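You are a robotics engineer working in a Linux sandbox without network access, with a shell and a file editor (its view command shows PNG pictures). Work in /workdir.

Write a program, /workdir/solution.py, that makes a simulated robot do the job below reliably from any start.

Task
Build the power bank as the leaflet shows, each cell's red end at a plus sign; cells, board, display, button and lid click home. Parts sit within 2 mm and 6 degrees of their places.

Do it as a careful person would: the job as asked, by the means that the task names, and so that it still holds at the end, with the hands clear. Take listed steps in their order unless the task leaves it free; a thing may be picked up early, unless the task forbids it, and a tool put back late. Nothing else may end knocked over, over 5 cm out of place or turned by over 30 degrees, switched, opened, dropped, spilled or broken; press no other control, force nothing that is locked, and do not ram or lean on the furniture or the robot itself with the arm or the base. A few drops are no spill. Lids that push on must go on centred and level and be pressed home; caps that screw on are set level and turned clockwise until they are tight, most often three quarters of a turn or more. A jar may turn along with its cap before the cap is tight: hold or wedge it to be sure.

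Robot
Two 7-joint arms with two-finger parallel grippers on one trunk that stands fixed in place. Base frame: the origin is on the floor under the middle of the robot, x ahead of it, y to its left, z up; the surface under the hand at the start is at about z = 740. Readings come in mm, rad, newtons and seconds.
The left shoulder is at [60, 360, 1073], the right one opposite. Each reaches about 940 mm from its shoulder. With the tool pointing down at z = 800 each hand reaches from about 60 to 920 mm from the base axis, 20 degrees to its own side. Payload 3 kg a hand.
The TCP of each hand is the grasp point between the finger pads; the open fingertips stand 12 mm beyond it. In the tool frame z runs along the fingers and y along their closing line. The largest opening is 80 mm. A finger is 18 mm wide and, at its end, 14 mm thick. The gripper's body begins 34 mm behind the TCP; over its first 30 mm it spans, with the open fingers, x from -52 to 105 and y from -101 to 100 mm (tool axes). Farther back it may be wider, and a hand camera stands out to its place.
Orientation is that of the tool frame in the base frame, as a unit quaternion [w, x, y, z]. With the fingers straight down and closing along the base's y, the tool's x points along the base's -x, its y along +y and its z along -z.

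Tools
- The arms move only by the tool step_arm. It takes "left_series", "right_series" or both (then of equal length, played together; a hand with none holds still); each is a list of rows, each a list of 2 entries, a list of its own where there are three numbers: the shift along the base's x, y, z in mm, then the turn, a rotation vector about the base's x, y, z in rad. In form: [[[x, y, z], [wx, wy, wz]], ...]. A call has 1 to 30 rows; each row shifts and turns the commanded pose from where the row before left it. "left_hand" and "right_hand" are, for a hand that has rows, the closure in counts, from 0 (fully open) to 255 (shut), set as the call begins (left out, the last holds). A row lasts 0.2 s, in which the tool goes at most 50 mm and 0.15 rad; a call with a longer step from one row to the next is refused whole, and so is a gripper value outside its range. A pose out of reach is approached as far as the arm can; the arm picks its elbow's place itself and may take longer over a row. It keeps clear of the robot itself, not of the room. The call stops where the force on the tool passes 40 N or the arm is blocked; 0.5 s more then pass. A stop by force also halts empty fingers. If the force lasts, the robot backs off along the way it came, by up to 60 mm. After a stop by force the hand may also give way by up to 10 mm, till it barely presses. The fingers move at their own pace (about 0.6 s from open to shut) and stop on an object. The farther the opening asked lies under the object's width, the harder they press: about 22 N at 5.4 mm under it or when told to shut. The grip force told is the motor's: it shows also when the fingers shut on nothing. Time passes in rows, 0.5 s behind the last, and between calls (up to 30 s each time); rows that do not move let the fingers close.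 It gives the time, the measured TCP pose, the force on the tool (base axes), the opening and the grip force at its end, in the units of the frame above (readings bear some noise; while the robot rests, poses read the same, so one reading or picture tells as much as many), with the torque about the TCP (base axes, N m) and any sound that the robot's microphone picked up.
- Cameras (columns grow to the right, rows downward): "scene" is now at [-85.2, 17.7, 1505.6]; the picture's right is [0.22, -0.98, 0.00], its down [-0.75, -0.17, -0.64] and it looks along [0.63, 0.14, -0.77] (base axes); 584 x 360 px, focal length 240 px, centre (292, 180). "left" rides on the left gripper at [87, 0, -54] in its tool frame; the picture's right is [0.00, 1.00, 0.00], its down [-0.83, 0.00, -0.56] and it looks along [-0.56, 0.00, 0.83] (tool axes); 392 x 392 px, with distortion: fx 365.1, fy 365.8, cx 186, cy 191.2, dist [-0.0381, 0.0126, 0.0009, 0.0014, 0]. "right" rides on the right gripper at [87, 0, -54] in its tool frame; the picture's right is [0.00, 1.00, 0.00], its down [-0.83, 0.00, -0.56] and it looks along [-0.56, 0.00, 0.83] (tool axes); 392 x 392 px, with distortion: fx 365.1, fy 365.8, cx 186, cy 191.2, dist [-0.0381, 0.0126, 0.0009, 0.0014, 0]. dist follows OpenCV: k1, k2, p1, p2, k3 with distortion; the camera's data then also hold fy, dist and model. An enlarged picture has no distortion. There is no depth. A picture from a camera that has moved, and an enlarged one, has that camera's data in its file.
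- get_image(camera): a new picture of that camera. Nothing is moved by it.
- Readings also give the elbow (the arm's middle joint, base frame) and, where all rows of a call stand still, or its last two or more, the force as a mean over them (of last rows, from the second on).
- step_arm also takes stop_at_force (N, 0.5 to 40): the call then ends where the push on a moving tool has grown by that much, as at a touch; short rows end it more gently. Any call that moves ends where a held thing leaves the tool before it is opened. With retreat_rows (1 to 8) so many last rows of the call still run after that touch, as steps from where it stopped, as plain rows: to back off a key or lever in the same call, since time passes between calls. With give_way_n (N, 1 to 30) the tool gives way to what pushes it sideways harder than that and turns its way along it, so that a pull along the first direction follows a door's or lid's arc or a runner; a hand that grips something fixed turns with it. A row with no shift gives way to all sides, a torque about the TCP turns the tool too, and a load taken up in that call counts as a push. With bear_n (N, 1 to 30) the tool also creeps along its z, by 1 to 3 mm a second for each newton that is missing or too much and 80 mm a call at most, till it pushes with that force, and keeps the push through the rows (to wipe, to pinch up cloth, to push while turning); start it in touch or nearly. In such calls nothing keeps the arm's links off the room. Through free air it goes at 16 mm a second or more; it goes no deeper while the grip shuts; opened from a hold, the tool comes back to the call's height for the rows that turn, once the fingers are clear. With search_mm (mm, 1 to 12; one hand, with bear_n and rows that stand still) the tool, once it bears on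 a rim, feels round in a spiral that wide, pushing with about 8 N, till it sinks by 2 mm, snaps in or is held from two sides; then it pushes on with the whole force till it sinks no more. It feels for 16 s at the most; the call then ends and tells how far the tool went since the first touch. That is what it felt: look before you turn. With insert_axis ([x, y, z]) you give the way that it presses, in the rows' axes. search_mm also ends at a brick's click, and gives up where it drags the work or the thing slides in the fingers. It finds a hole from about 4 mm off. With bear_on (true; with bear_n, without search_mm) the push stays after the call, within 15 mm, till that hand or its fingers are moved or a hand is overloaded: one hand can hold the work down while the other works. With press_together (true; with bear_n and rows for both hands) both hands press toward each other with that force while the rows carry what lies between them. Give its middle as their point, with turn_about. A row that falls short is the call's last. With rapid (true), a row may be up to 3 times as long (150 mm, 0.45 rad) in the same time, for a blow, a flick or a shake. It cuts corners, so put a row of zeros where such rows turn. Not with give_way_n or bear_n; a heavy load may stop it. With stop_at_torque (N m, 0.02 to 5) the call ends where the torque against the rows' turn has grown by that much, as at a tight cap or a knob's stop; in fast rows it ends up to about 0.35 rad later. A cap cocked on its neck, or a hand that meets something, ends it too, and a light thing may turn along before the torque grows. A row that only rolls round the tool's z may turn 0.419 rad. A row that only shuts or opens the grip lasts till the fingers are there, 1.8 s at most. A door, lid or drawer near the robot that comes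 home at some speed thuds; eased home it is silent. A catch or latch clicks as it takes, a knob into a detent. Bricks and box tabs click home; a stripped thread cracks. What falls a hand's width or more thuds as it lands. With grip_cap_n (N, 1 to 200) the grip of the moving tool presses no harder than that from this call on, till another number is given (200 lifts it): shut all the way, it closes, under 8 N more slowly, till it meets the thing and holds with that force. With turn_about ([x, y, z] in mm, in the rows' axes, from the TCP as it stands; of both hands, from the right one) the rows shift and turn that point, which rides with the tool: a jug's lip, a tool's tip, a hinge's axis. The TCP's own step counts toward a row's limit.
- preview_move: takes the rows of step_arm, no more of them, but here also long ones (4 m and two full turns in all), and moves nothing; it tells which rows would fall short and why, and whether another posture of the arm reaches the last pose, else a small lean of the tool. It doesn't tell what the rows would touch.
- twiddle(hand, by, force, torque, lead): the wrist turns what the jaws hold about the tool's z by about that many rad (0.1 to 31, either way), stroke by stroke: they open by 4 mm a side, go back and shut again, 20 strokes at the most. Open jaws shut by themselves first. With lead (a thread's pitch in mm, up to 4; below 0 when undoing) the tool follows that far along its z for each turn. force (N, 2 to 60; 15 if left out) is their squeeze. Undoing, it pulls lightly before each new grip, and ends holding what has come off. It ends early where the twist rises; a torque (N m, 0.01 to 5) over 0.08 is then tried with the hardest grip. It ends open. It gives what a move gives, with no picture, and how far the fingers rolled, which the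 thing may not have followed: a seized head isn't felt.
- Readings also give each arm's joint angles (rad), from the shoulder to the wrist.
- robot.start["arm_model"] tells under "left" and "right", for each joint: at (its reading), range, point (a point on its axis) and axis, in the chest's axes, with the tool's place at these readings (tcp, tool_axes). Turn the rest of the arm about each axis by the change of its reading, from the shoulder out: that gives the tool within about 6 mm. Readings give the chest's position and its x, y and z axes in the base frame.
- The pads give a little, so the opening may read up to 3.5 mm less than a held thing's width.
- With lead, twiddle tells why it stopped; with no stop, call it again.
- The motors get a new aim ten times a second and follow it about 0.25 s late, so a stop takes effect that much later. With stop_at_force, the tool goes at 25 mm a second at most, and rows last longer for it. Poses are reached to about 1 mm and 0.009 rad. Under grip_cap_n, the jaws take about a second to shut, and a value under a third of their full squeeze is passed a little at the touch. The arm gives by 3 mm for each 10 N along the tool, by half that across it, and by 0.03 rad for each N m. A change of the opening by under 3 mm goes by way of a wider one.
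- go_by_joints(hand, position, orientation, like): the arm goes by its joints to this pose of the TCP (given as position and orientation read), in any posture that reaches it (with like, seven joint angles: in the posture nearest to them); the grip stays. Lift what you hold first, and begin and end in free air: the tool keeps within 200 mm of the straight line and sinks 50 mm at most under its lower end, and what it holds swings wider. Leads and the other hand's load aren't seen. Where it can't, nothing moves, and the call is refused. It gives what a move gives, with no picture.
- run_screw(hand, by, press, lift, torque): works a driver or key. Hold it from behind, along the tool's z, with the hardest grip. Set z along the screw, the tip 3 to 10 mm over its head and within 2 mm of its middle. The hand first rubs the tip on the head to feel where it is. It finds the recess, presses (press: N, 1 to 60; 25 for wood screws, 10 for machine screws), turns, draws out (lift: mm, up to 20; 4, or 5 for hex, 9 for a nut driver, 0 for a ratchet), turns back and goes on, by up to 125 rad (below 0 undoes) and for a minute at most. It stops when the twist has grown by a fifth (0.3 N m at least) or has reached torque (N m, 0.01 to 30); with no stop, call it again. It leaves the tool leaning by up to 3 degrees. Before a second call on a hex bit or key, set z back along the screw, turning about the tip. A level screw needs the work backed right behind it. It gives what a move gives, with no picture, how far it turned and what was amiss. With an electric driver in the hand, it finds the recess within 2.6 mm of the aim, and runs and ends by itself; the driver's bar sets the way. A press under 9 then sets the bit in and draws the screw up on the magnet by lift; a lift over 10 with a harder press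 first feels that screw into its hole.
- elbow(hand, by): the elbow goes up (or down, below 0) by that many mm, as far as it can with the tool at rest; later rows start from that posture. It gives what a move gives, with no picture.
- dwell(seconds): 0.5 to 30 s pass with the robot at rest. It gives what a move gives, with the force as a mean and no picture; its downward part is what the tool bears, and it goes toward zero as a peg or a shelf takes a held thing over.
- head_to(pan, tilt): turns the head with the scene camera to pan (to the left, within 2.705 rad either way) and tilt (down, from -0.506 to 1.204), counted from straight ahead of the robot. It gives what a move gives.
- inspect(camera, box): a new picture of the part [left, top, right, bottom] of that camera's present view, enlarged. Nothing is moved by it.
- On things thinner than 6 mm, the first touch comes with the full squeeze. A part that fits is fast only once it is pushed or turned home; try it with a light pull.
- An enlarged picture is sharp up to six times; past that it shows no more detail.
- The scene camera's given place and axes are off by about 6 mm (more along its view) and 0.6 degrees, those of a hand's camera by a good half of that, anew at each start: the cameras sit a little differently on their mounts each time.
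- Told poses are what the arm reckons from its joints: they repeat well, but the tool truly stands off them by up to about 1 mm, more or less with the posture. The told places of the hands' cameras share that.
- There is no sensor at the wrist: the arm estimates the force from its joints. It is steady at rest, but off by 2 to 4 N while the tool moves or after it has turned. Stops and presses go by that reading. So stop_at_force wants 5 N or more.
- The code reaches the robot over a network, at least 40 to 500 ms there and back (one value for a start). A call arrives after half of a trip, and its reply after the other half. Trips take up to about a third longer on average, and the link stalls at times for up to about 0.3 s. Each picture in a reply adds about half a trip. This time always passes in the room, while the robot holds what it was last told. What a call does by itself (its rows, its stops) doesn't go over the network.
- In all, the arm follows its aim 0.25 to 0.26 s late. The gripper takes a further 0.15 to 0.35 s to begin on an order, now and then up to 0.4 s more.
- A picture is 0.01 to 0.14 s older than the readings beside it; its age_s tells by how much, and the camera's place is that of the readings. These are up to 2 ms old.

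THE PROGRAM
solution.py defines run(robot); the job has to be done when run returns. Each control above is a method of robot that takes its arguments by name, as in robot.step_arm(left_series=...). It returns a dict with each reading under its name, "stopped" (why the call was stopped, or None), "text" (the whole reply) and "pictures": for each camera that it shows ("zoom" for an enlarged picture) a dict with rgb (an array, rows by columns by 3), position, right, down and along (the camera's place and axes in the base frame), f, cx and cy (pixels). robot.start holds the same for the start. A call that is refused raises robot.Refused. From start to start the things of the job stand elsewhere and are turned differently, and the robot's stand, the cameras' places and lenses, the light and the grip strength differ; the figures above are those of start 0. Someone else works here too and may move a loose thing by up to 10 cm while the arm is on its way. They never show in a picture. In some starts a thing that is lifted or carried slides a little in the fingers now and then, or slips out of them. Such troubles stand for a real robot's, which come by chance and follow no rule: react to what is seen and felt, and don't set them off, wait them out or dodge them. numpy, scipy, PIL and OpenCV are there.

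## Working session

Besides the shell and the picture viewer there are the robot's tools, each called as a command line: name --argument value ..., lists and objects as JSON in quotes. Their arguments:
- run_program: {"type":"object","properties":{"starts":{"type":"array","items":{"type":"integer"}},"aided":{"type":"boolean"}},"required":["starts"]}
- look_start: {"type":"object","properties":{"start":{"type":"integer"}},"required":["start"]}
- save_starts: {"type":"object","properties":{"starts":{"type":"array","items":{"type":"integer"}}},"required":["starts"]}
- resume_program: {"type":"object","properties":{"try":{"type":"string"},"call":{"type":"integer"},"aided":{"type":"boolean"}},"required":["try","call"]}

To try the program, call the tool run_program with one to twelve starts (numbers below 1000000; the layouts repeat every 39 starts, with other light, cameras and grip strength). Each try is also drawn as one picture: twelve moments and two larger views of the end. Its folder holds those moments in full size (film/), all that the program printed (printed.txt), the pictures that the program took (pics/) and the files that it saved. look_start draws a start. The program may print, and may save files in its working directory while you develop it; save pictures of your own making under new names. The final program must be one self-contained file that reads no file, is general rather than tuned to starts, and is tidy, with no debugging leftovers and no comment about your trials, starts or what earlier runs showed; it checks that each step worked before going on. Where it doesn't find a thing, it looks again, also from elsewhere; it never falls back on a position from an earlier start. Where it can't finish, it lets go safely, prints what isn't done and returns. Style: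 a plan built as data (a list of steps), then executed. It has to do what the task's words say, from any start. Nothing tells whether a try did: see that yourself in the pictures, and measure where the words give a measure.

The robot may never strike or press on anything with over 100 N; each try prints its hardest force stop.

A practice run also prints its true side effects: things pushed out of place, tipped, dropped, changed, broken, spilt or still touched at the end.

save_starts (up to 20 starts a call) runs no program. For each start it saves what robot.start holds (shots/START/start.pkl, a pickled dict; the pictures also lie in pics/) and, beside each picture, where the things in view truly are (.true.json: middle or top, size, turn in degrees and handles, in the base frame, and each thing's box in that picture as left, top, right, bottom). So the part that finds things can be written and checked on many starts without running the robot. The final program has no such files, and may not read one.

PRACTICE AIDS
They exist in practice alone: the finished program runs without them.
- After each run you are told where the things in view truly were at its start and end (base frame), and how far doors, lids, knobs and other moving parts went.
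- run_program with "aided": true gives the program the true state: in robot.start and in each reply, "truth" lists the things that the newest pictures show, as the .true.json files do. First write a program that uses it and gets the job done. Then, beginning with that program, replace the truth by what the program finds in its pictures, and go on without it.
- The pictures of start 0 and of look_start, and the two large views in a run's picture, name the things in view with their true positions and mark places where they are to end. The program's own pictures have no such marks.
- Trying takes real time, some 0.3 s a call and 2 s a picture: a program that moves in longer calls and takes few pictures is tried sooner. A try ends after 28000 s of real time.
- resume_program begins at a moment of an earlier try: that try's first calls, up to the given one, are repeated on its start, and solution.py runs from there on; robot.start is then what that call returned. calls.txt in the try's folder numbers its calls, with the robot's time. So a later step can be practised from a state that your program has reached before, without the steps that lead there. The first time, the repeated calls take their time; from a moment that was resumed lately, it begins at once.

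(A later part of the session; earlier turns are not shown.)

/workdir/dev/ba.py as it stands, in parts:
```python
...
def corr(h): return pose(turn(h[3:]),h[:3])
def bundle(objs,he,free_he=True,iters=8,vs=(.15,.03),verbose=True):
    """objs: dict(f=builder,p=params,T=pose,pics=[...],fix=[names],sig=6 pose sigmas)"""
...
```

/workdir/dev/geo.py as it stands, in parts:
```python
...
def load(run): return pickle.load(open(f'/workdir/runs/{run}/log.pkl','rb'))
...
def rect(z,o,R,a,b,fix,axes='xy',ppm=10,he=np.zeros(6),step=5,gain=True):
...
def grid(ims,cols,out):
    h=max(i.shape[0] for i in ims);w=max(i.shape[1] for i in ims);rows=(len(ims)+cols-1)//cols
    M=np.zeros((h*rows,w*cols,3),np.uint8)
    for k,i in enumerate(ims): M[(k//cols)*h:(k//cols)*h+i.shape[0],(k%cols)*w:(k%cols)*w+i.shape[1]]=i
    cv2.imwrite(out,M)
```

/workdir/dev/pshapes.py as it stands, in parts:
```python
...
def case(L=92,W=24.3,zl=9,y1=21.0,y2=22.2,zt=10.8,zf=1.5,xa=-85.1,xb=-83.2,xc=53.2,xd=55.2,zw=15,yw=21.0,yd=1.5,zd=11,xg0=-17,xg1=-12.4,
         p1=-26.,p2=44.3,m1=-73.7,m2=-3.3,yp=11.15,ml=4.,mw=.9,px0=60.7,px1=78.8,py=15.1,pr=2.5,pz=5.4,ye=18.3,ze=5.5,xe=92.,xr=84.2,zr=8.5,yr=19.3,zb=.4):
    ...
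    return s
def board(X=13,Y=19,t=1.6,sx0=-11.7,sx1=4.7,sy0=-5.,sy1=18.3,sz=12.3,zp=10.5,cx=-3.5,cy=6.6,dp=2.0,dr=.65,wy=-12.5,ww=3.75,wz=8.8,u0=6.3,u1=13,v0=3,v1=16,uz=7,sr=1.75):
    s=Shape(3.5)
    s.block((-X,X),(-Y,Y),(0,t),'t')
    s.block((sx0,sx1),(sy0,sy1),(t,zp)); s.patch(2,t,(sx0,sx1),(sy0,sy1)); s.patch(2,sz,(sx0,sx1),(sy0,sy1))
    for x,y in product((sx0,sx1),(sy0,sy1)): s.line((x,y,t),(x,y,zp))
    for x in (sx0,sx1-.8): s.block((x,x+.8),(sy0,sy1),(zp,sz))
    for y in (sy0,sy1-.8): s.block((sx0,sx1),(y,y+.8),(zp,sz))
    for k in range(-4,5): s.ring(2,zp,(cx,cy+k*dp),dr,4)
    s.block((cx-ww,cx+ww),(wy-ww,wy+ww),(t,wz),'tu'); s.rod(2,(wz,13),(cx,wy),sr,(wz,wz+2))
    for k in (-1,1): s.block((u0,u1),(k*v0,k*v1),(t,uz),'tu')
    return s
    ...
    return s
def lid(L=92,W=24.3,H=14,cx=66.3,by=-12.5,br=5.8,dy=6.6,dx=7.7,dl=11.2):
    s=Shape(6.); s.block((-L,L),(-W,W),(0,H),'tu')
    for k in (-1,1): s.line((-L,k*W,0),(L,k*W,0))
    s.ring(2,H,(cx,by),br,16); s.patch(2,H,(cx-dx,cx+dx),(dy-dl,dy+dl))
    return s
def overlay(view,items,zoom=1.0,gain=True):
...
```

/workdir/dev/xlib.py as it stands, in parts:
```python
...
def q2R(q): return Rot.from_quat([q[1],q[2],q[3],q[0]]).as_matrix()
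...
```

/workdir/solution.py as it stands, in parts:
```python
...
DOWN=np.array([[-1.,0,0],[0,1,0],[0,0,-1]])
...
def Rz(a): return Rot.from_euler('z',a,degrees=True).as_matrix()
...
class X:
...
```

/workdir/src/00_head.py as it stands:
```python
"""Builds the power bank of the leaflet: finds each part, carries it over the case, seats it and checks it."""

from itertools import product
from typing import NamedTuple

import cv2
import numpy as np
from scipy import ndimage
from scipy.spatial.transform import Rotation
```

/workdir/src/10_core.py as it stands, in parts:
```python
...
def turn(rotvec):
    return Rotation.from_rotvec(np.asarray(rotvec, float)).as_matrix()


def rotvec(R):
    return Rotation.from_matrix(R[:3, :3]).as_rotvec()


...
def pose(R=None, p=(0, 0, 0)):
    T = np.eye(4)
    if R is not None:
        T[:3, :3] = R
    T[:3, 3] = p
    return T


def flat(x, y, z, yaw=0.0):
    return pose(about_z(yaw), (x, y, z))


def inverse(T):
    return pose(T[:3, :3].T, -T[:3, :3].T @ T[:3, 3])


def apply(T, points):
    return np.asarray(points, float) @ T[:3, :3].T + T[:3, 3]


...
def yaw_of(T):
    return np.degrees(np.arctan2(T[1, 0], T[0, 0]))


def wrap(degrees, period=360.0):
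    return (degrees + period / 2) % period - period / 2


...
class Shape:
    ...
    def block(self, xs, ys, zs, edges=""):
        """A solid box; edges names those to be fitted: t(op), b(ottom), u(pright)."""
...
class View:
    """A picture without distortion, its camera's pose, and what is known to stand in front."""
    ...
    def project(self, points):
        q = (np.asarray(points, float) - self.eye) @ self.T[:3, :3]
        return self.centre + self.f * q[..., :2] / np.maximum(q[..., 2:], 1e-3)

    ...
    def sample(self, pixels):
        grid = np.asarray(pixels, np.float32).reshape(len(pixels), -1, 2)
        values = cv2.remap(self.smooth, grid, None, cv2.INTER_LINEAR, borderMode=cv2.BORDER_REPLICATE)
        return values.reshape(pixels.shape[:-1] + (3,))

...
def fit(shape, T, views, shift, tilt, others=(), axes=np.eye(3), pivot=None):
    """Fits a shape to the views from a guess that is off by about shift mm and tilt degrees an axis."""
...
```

View /workdir/tmp/m.png

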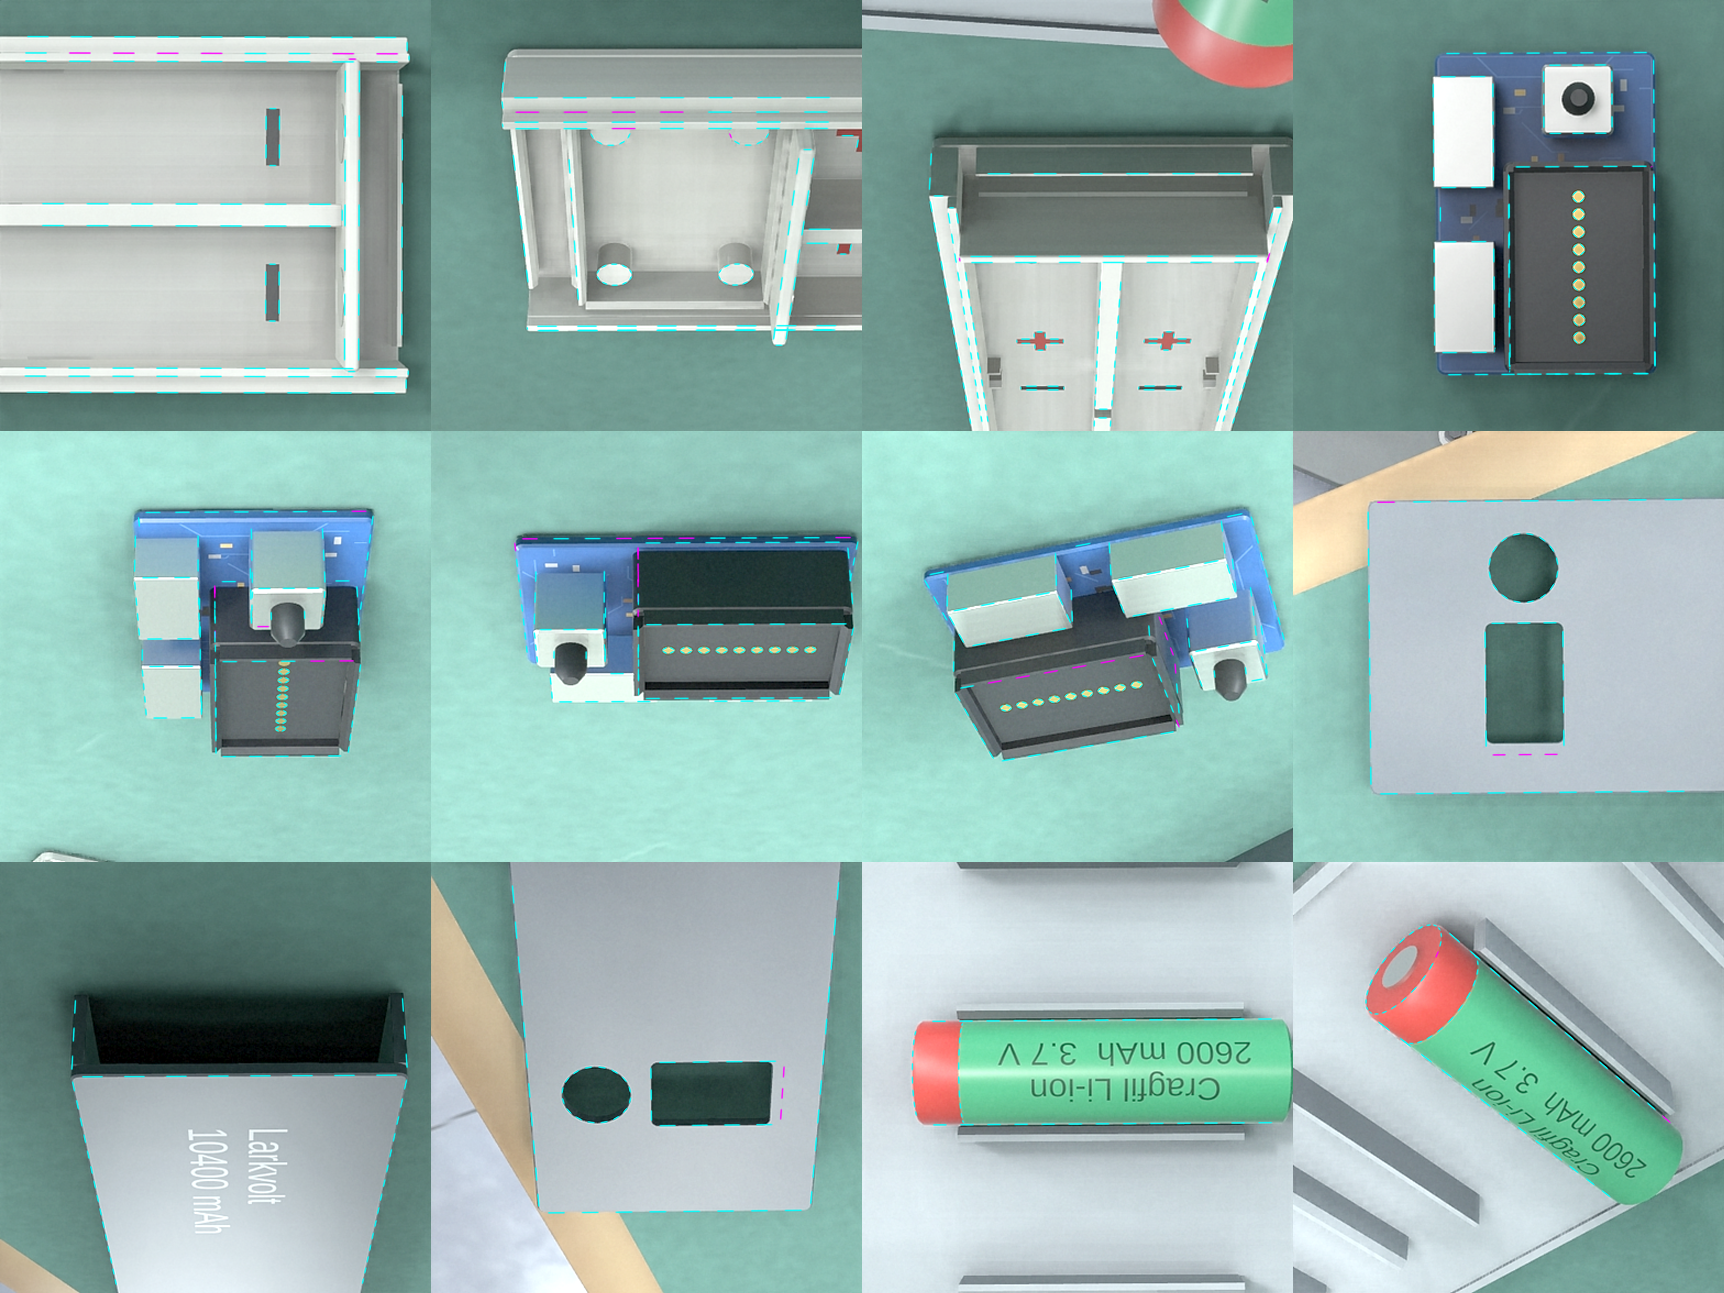

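```bash
cd /workdir; python3 - <<'E'
s=open('dev/pshapes.py').read()
s=s.replace("def board(X=13,Y=19,t=1.6,sx0=-11.7,sx1=4.7,sy0=-5.,sy1=18.3,sz=12.3,zp=10.5,cx=-3.5,cy=6.6,dp=2.0,dr=.65,wy=-12.5,ww=3.75,wz=8.8,u0=6.3,u1=13,v0=3,v1=16,uz=7,sr=1.75):",
"def board(X=13,Y=19,t=1.4,sx0=-11.8,sx1=4.6,sy0=-5.4,sy1=17.9,sz=11.2,zp=9.4,cx=-3.5,cy=6.,dp=2.0,dr=.65,wy=-13,ww=3.9,wz=9,u0=6.2,u1=13,v0=3.1,v1=15.9,uz=6.8,sr=1.8,zb=.1):")
s=s.replace("s.block((-X,X),(-Y,Y),(0,t),'t')","s.block((-X,X),(-Y,Y),(zb,t),'tb')")
s=s.replace("dy=6.6,dx=7.7,dl=11.2","dy=6.,dx=6.45,dl=10").replace("by=-12.5,br=5.8","by=-13,br=5.7").replace("L=92,W=24.3,H=14,","L=92,W=24.1,H=13.5,")
open('dev/pshapes.py','w').write(s)
E
cat > tmp/a.py <<'E'
import sys; sys.path.insert(0,'dev')
from ba import *
import time
log=load('008_start18')
pics=lambda t:[e['pic'] for e in log if e['tag']==t]
def prep(f,tag,T,he,sh=1.5,tl=(0,0,1),**k):
    t=time.time();r=fit(f(),T,[View(z,corr(he)) for z in pics(tag)],sh,tl); print(tag,r.T[:3,3].round(2),round(yaw_of(r.T),2),round(r.support,2),r.count,round(time.time()-t,2))
    return dict(f=f,T=r.T,pics=pics(tag),sig=[5,5,5,.002,.002,.1],**k)
he=np.r_[-3.78,.55,-.54,np.radians([-.099,0,.314])]
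objs=[prep(board,'board',flat(473,-8,740,-53),he,fix=['zb']),prep(lid,'lid',flat(403,37,739.5,-112),he)]
he=bundle(objs,he,free_he=False)
ims=[overlay(objs[0]['views'][i],[(board(**objs[0]['p']),objs[0]['T'])]) for i in (1,2)]
own=pics('own')
# right hand: mount from the per-view shifts of the plates
he=np.zeros(6)
items=[(bridge,'bridge',flat(583,-106,744,-75)),(port,'port',flat(594,-146,744,-75)),(torch,'torch',flat(604,-187,744,-75)),(disp,'disp',flat(529,-194,751,-75)),(button,'button',flat(456,-182,751,-75))]
for it in range(2):
  A=[];b=[]
  for f,tag,T in items[:4]:
    for z in pics(tag):
        v=View(z,corr(he)); r=fit(f(),T,[v],2.5,(0,0,1)); d=(T[:3,3]-r.T[:3,3])@v.T[:3,:3]; b.append(d)
  print(np.round(np.median(b,0),2),np.round(np.std(b,0),2)); he[:3]+=np.median(b,0)
objs=[prep(f,tag,T,he,1.,(0,0,1)) for f,tag,T in items]
objs[4]['fix']=['z0']
he=bundle(objs,he)
for o,ids in zip(objs,((2,3),(2,3),(2,3),(1,3),(1,0))):
    for i in ids: ims.append(overlay(o['views'][i],[(o['f'](**o['p']),o['T'])]))
ims+=[np.uint8(255*(z['rgb'][...,::-1]/255)**.6) for z in (own[0],own[1],own[2],own[4])]
grid(ims,4,'tmp/m.png')
E
python3 tmp/a.py
```

```text
board [473.31  -7.59 739.65] -53.26 0.72 1117 0.19
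lid [403.27  36.93 739.38] -111.61 0.87 190 0.05
he [-3.78  0.55 -0.54] [-0.099 -0.     0.314] sd [0. 0. 0.] rms 0.058 support 0.83
board [473.39  -7.71 739.77] -53.28 tilt [-0.06  0.08] dv [0.08 0.11 0.05]
    X=12.98, Y=19.03, t=1.04, sx0=-12.06, sx1=4.85, sy0=-5.38, sy1=17.94, sz=11.04, zp=9.28, cx=-3.63, cy=6.01, dp=2.00, dr=0.66, wy=-13.08, ww=3.89, wz=8.82, u0=6.05, u1=12.92, v0=3.12, v1=15.88, uz=6.66, sr=1.81
lid [403.28  36.93 739.34] -111.59 tilt [-0.05 -0.1 ] dv [0.03 0.05 0.03]
    L=91.95, W=24.12, H=13.50?, cx=66.37, by=-13.05, br=5.71, dy=5.99, dx=6.44, dl=9.95
[ 0.61 -2.17 -6.19] [0.68 1.06 2.41]
[-0.17 -0.15 -1.74] [0.65 0.43 1.34]
bridge [ 584.07 -105.63  744.  ] -75.16 0.64 337 0.07
port [ 594.89 -146.35  743.5 ] -75.35 0.67 328 0.06
torch [ 605.46 -186.98  743.69] -75.27 0.62 300 0.05
disp [ 527.97 -194.78  751.32] -75.37 0.58 352 0.06
button [ 457.23 -182.48  750.87] -75.0 0.34 167 0.04
he [-1.7  -2.22 -5.46] [-0.059  0.458  0.055] sd [0.3  0.37 2.51] rms 0.069 support 0.73
bridge [ 583.69 -106.61  743.51] -75.2 tilt [-0.06 -0.06] dv [0.04 0.04 0.03]
    t=1.83, Y=20.25?, H=17.07?, cy=11.16?, cz=9.17?, r=4.59
port [ 594.59 -147.29  743.45] -75.44 tilt [-0.05  0.11] dv [0.11 0.06 0.02]
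    t=2.24, Y=20.33?, H=18.76?, y0=2.64, y1=16.50?, z0=4.63, z1=11.14?, w=0.84
torch [ 605.02 -188.06  744.24] -75.34 tilt [-0.17  0.21] dv [0.01 0.08 0.03]
    t=2.34, Y=20.36?, H=17.94?, cz=8.65?, r=6.62, r2=3.55
disp [ 528.2  -195.47  751.37] -75.34 tilt [ 0.03 -0.06] dv [0.05 0.14 0.02]
    X=6.96, Y=10.59?, H=4.92, x=6.03, y=9.58, bx=3.60, by=1.45, dp=4.05
button [ 457.02 -183.21  750.62] -75.0 tilt [ 0.   -0.01] dv [0.08 0.05 0.  ]
    r=5.23, H=9.70?, rt=4.44, z1=8.50?
```

View /workdir/tmp/m.png

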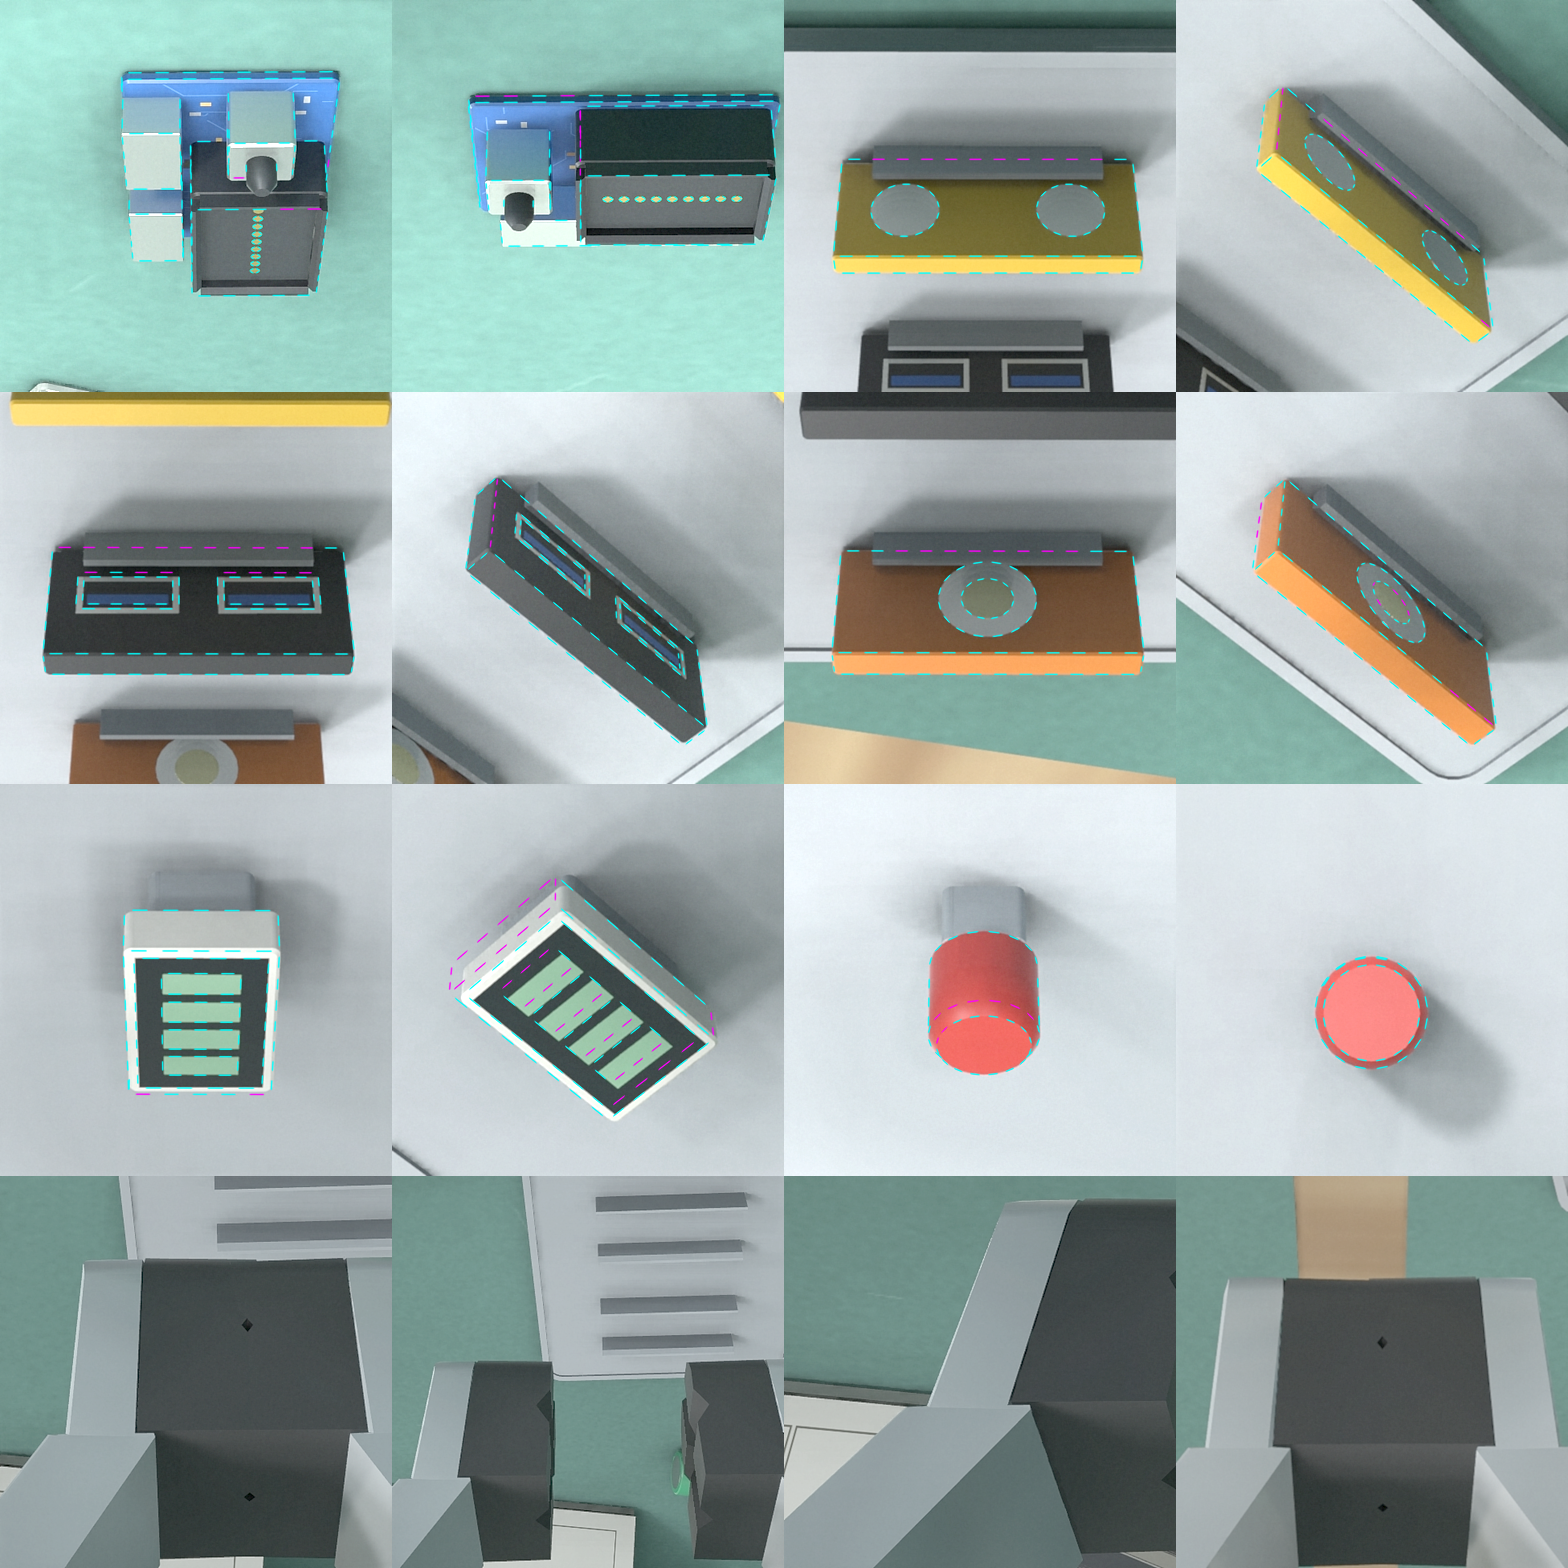

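```bash
cd /workdir; cat > tmp/a.py <<'E'
import sys; sys.path.insert(0,'dev')
from ba import *
from geo import q2R, rect
import pickle
for h in ('left','right'):
    P=[];A=[];F=[]
    for s in range(39):
        d=pickle.load(open(f'shots/{s}/start.pkl','rb')); z=d['pictures'][h]
        T=inverse(pose(q2R(d[h+'_orientation']),d[h+'_position']))@View(z).told
        P.append(T[:3,3]);A.append(np.degrees(rotvec(T))); F.append([z['f'],z['fy'],z['cx'],z['cy'],*z['dist'][:2],z['rgb'].shape[0]])
    print(h,np.mean(P,0),np.std(P,0),np.mean(A,0),np.std(A,0),'\n',np.round(np.min(F,0),3),np.round(np.max(F,0),3))
    print(np.round(turn(np.radians(np.mean(A,0))),4))
log=load('008_start18')
for h in ('left','right'):
  Ts=[inverse(pose(q2R(e['q']),e['pos']))@View(e['pic']).told for e in log if e['h']==h]
  print(np.mean([T[:3,3] for T in Ts],0),np.std([T[:3,3] for T in Ts],0),np.mean([np.degrees(rotvec(T)) for T in Ts],0))
M=np.mean([inverse(pose(q2R(e['q']),e['pos']))@View(e['pic']).told for e in log if e['h']=='left'],0)
he=np.r_[-3.78,.55,-.54,np.radians([-.099,0,.314])]
ims=[]
for e in [e for e in log if e['tag']=='own'][:4]:
    T=View(e['pic']).told@inverse(M); w=e['w']; c=0 if w<20 else (-w/2-7 if len(ims)==2 else w/2+7)
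    ims.append(np.uint8(255*(rect(e['pic'],T[:3,3],T[:3,:3],(c-19,c+19),(-14,16),8.8,'yz',ppm=14,he=he)/255)**.6)); print(w)
grid(ims,2,'tmp/m.png')
E
python3 tmp/a.py
```

```text
left [ 86.58467501   0.09963167 -53.22052868] [0.18650203 0.15983602 0.15979013] [-26.81102575 -26.81743359  87.09817633] [0.05566681 0.06476833 0.05342997] 
 [ 3.651e+02  3.658e+02  1.860e+02  1.912e+02 -3.800e-02  1.300e-02
  3.920e+02] [ 3.651e+02  3.658e+02  1.860e+02  1.912e+02 -3.800e-02  1.300e-02
  3.920e+02]
[[-5.000e-04 -8.268e-01 -5.625e-01]
 [ 1.000e+00 -4.000e-04 -2.000e-04]
 [-1.000e-04 -5.625e-01  8.268e-01]]
right [ 86.40812641  -0.14880862 -52.94086099] [0.64915912 0.65842259 0.17174728] [-26.80918843 -26.80377887  87.08773149] [0.06234843 0.07031319 0.05180724] 
 [ 3.651e+02  3.658e+02  1.860e+02  1.912e+02 -3.800e-02  1.300e-02
  3.920e+02] [ 3.651e+02  3.658e+02  1.860e+02  1.912e+02 -3.800e-02  1.300e-02
  3.920e+02]
[[-2.000e-04 -8.269e-01 -5.624e-01]
 [ 1.000e+00 -3.000e-04 -0.000e+00]
 [-1.000e-04 -5.624e-01  8.269e-01]]
[ 86.56088677   0.0898394  -53.15368537] [0.23439815 0.14810219 0.141899  ] [-26.83820569 -26.83649793  87.08609024]
[ 86.08579261  -0.59438907 -52.78632381] [0.39479961 0.49150031 0.21753184] [-26.85712236 -26.87202231  87.07943391]
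0.0
17.0
48.8
48.8
```

View /workdir/tmp/m.png

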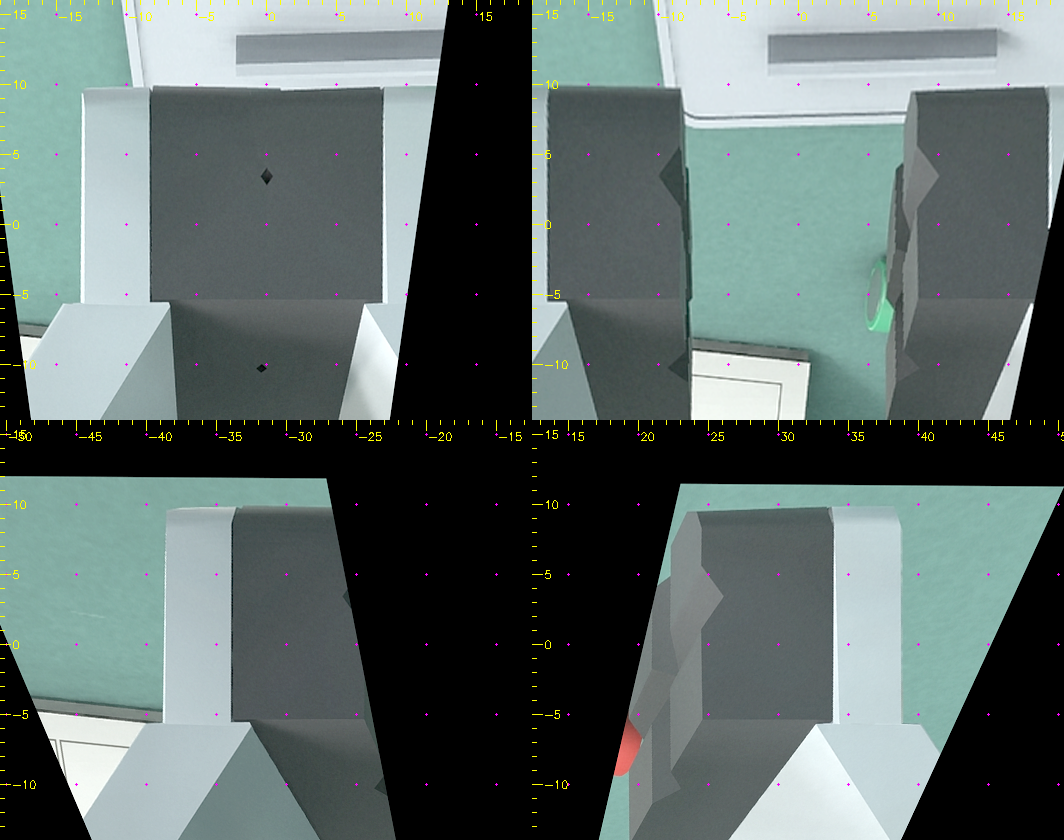

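```bash
cd /workdir; cat > tmp/a.py <<'E'
import sys; sys.path.insert(0,'dev')
from ba import *
from geo import q2R
log=load('008_start18')
M=pose(np.array([[0,-.8269,-.5624],[1,0,0],[0,-.5624,.8269]]),[86.5,0,-53.1])
for i,e in enumerate(log):
    if i<34 and i%3: continue
    T=View(e['pic']).told@inverse(M); R=q2R(e['q'])
    print(i,e['h'],np.round(e['pos']),round(wrap(yaw_of(T)-180)),np.round(T[:3,3]-e['pos'],2),np.round(np.degrees(rotvec(T[:3,:3]@R.T)),2))
E
python3 tmp/a.py
```

```text
0 left [588. 180. 823.] 9 [ 0.06  0.42 -0.  ] [-0.05 -0.06 -0.04]
3 left [610.  42. 822.] 9 [0.21 0.28 0.02] [ 0.08 -0.08 -0.05]
6 left [539.  30. 828.] 9 [-0.12  0.09 -0.02] [ 0.02 -0.06 -0.07]
9 left [534. 256. 833.] -81 [-0.07  0.39 -0.15] [ 0.06 -0.01 -0.06]
12 left [548. 164. 834.] 99 [ 0.21 -0.33 -0.05] [-0.02  0.05  0.01]
15 left [504.  17. 844.] 37 [ 0.27  0.32 -0.07] [-0.07 -0.09 -0.01]
18 left [460.   9. 850.] -53 [0.36 0.08 0.01] [-0.01 -0.04  0.04]
21 left [494. -52. 835.] 112 [ 0.28 -0.29 -0.35] [-0.01 -0.07 -0.14]
24 left [471. 202. 846.] -112 [ 0.27  0.32 -0.23] [ 0.03 -0.1   0.02]
27 left [520. 272. 844.] 2 [-0.27  0.11 -0.02] [-0.05 -0.07  0.03]
30 left [501. 250. 901.] 0 [0.22 0.04 0.22] [ 0.03 -0.   -0.04]
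33 left [501. 250. 901.] 0 [0.22 0.04 0.22] [ 0.03  0.   -0.04]
34 right [623. -96. 829.] 15 [ 0.61 -0.91 -0.29] [-0.08 -0.04  0.03]
35 right [ 634. -135.  829.] 15 [ 0.78 -0.97 -0.18] [ 0.03 -0.05  0.01]
36 right [ 643. -175.  829.] 15 [ 0.46 -0.88 -0.2 ] [-0.08 -0.04  0.07]
37 right [ 568. -183.  830.] 15 [ 0.37 -0.97 -0.2 ] [-0.07 -0.05  0.06]
38 right [ 496. -171.  832.] 15 [ 0.56 -0.77 -0.1 ] [ 0.04 -0.02  0.01]
39 right [ 553. -114.  832.] 15 [ 0.32 -0.75 -0.32] [ 0.07 -0.11 -0.03]
40 right [ 564. -154.  834.] 15 [ 0.2  -0.93 -0.25] [ 0.05 -0.09 -0.01]
41 right [ 574. -195.  834.] 15 [ 0.01 -1.08 -0.36] [ 0.05 -0.08 -0.04]
42 right [ 499. -202.  834.] 15 [ 0.11 -0.97 -0.28] [ 0.04 -0.07 -0.03]
43 right [ 426. -190.  836.] 15 [ 0.4  -0.85 -0.01] [-0.04 -0.1  -0.09]
44 right [575. -76. 832.] -75 [ 0.3  -0.91 -0.13] [-0.06 -0.06 -0.05]
45 right [ 586. -116.  834.] -75 [ 0.51 -0.52 -0.22] [-0.06 -0.09 -0.06]
46 right [ 595. -157.  834.] -75 [ 0.59 -0.82 -0.22] [-0.06 -0.09 -0.07]
47 right [ 521. -164.  834.] -75 [ 0.18 -0.82 -0.43] [-0.06 -0.07 -0.07]
48 right [ 448. -152.  837.] -75 [ 0.48 -0.92 -0.24] [-0.05 -0.09 -0.08]
49 right [ 575. -101.  838.] -30 [ 0.51 -1.15 -0.13] [-0.03 -0.06  0.02]
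50 right [ 586. -141.  839.] -30 [ 0.11 -0.73  0.06] [-0.02 -0.05  0.03]
51 right [ 596. -181.  839.] -30 [ 0.4  -0.97 -0.12] [-0.03 -0.06  0.01]
52 right [ 521. -190.  840.] -30 [ 0.49 -0.96 -0.35] [-0.02 -0.05  0.01]
53 right [ 448. -178.  842.] -30 [ 0.61 -1.05 -0.12] [-0.07 -0.16  0.03]
54 right [ 499. -250.  899.] 0 [ 0.61 -0.95 -0.17] [-0.03 -0.11 -0.02]
55 right [ 499. -250.  899.] 0 [ 0.61 -0.95 -0.17] [-0.03 -0.11 -0.02]
```

```bash
cd /workdir
cat > tmp/a.py <<'E'
import sys; sys.path.insert(0,'dev')
from ba import *
log=load('008_start18')
he=np.r_[-3.78,.55,-.54,np.radians([-.099,0,.314])]
S=case(L=92.01, W=24.32, y1=20.75, y2=21.86, zt=10.75, zf=1.57, xa=-84.88, xb=-83.02, xc=53.90, xd=55.73, zw=14.31, yw=20.69, yd=1.48, zd=10.75, xg0=-16.81, xg1=-12.36, p1=-25.94, p2=44.68, m1=-74.01, m2=-3.43, yp=11.11, ml=4.06, mw=0.95, px0=61.00, px1=79.00, py=15.00, pr=2.56, pz=5.58, ye=18.30, ze=5.60, xe=91.91, xr=84.38, zr=8.02)
def sect(ids,x0,x1):
    ppm=40;X,Z=np.meshgrid(np.arange(x0,x1,1/ppm),np.arange(16,-1,-1/ppm)); out=np.zeros(X.shape+(3,))
    cols=[(1,0,0),(0,1,0),(0,0,1),(.6,.6,0),(.6,0,.6)]
    for i,c in zip(ids,cols):
        v=View(log[i]['pic'],corr(he)); T=fit(S,flat(558.87,104.13,739.97,-81.4),[v],.3,(0,0,.1)).T
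        acc=0
        for y in np.r_[3:8:.5,-8:-3:.5]:
            acc=acc+v.sample(v.project(apply(T,np.stack([X,X*0+y,Z],-1)))).mean(-1)/20
        g=np.hypot(*np.gradient(cv2.GaussianBlur(np.log(acc+20),(0,0),2)))*ppm
        out+=np.clip(g/1.0,0,1)[...,None]**.8*c
    im=np.uint8(np.clip(out*200,0,255))
    for x in range(int(x0),int(x1)):
        cv2.putText(im,str(x),(int((x-x0)*ppm)-8,12),0,.4,(255,255,255))
        for z in range(0,16): cv2.circle(im,(int((x-x0)*ppm),(16-z)*ppm),2,(255,255,255),-1)
    for z in range(0,16): cv2.putText(im,str(z),(0,(16-z)*ppm),0,.4,(255,255,255))
    return im
grid([sect((0,9,12),-94,-81),sect((3,11,14,13),81,94)],2,'tmp/m.png')
E
python3 tmp/a.py
```

```text
(no output)
```

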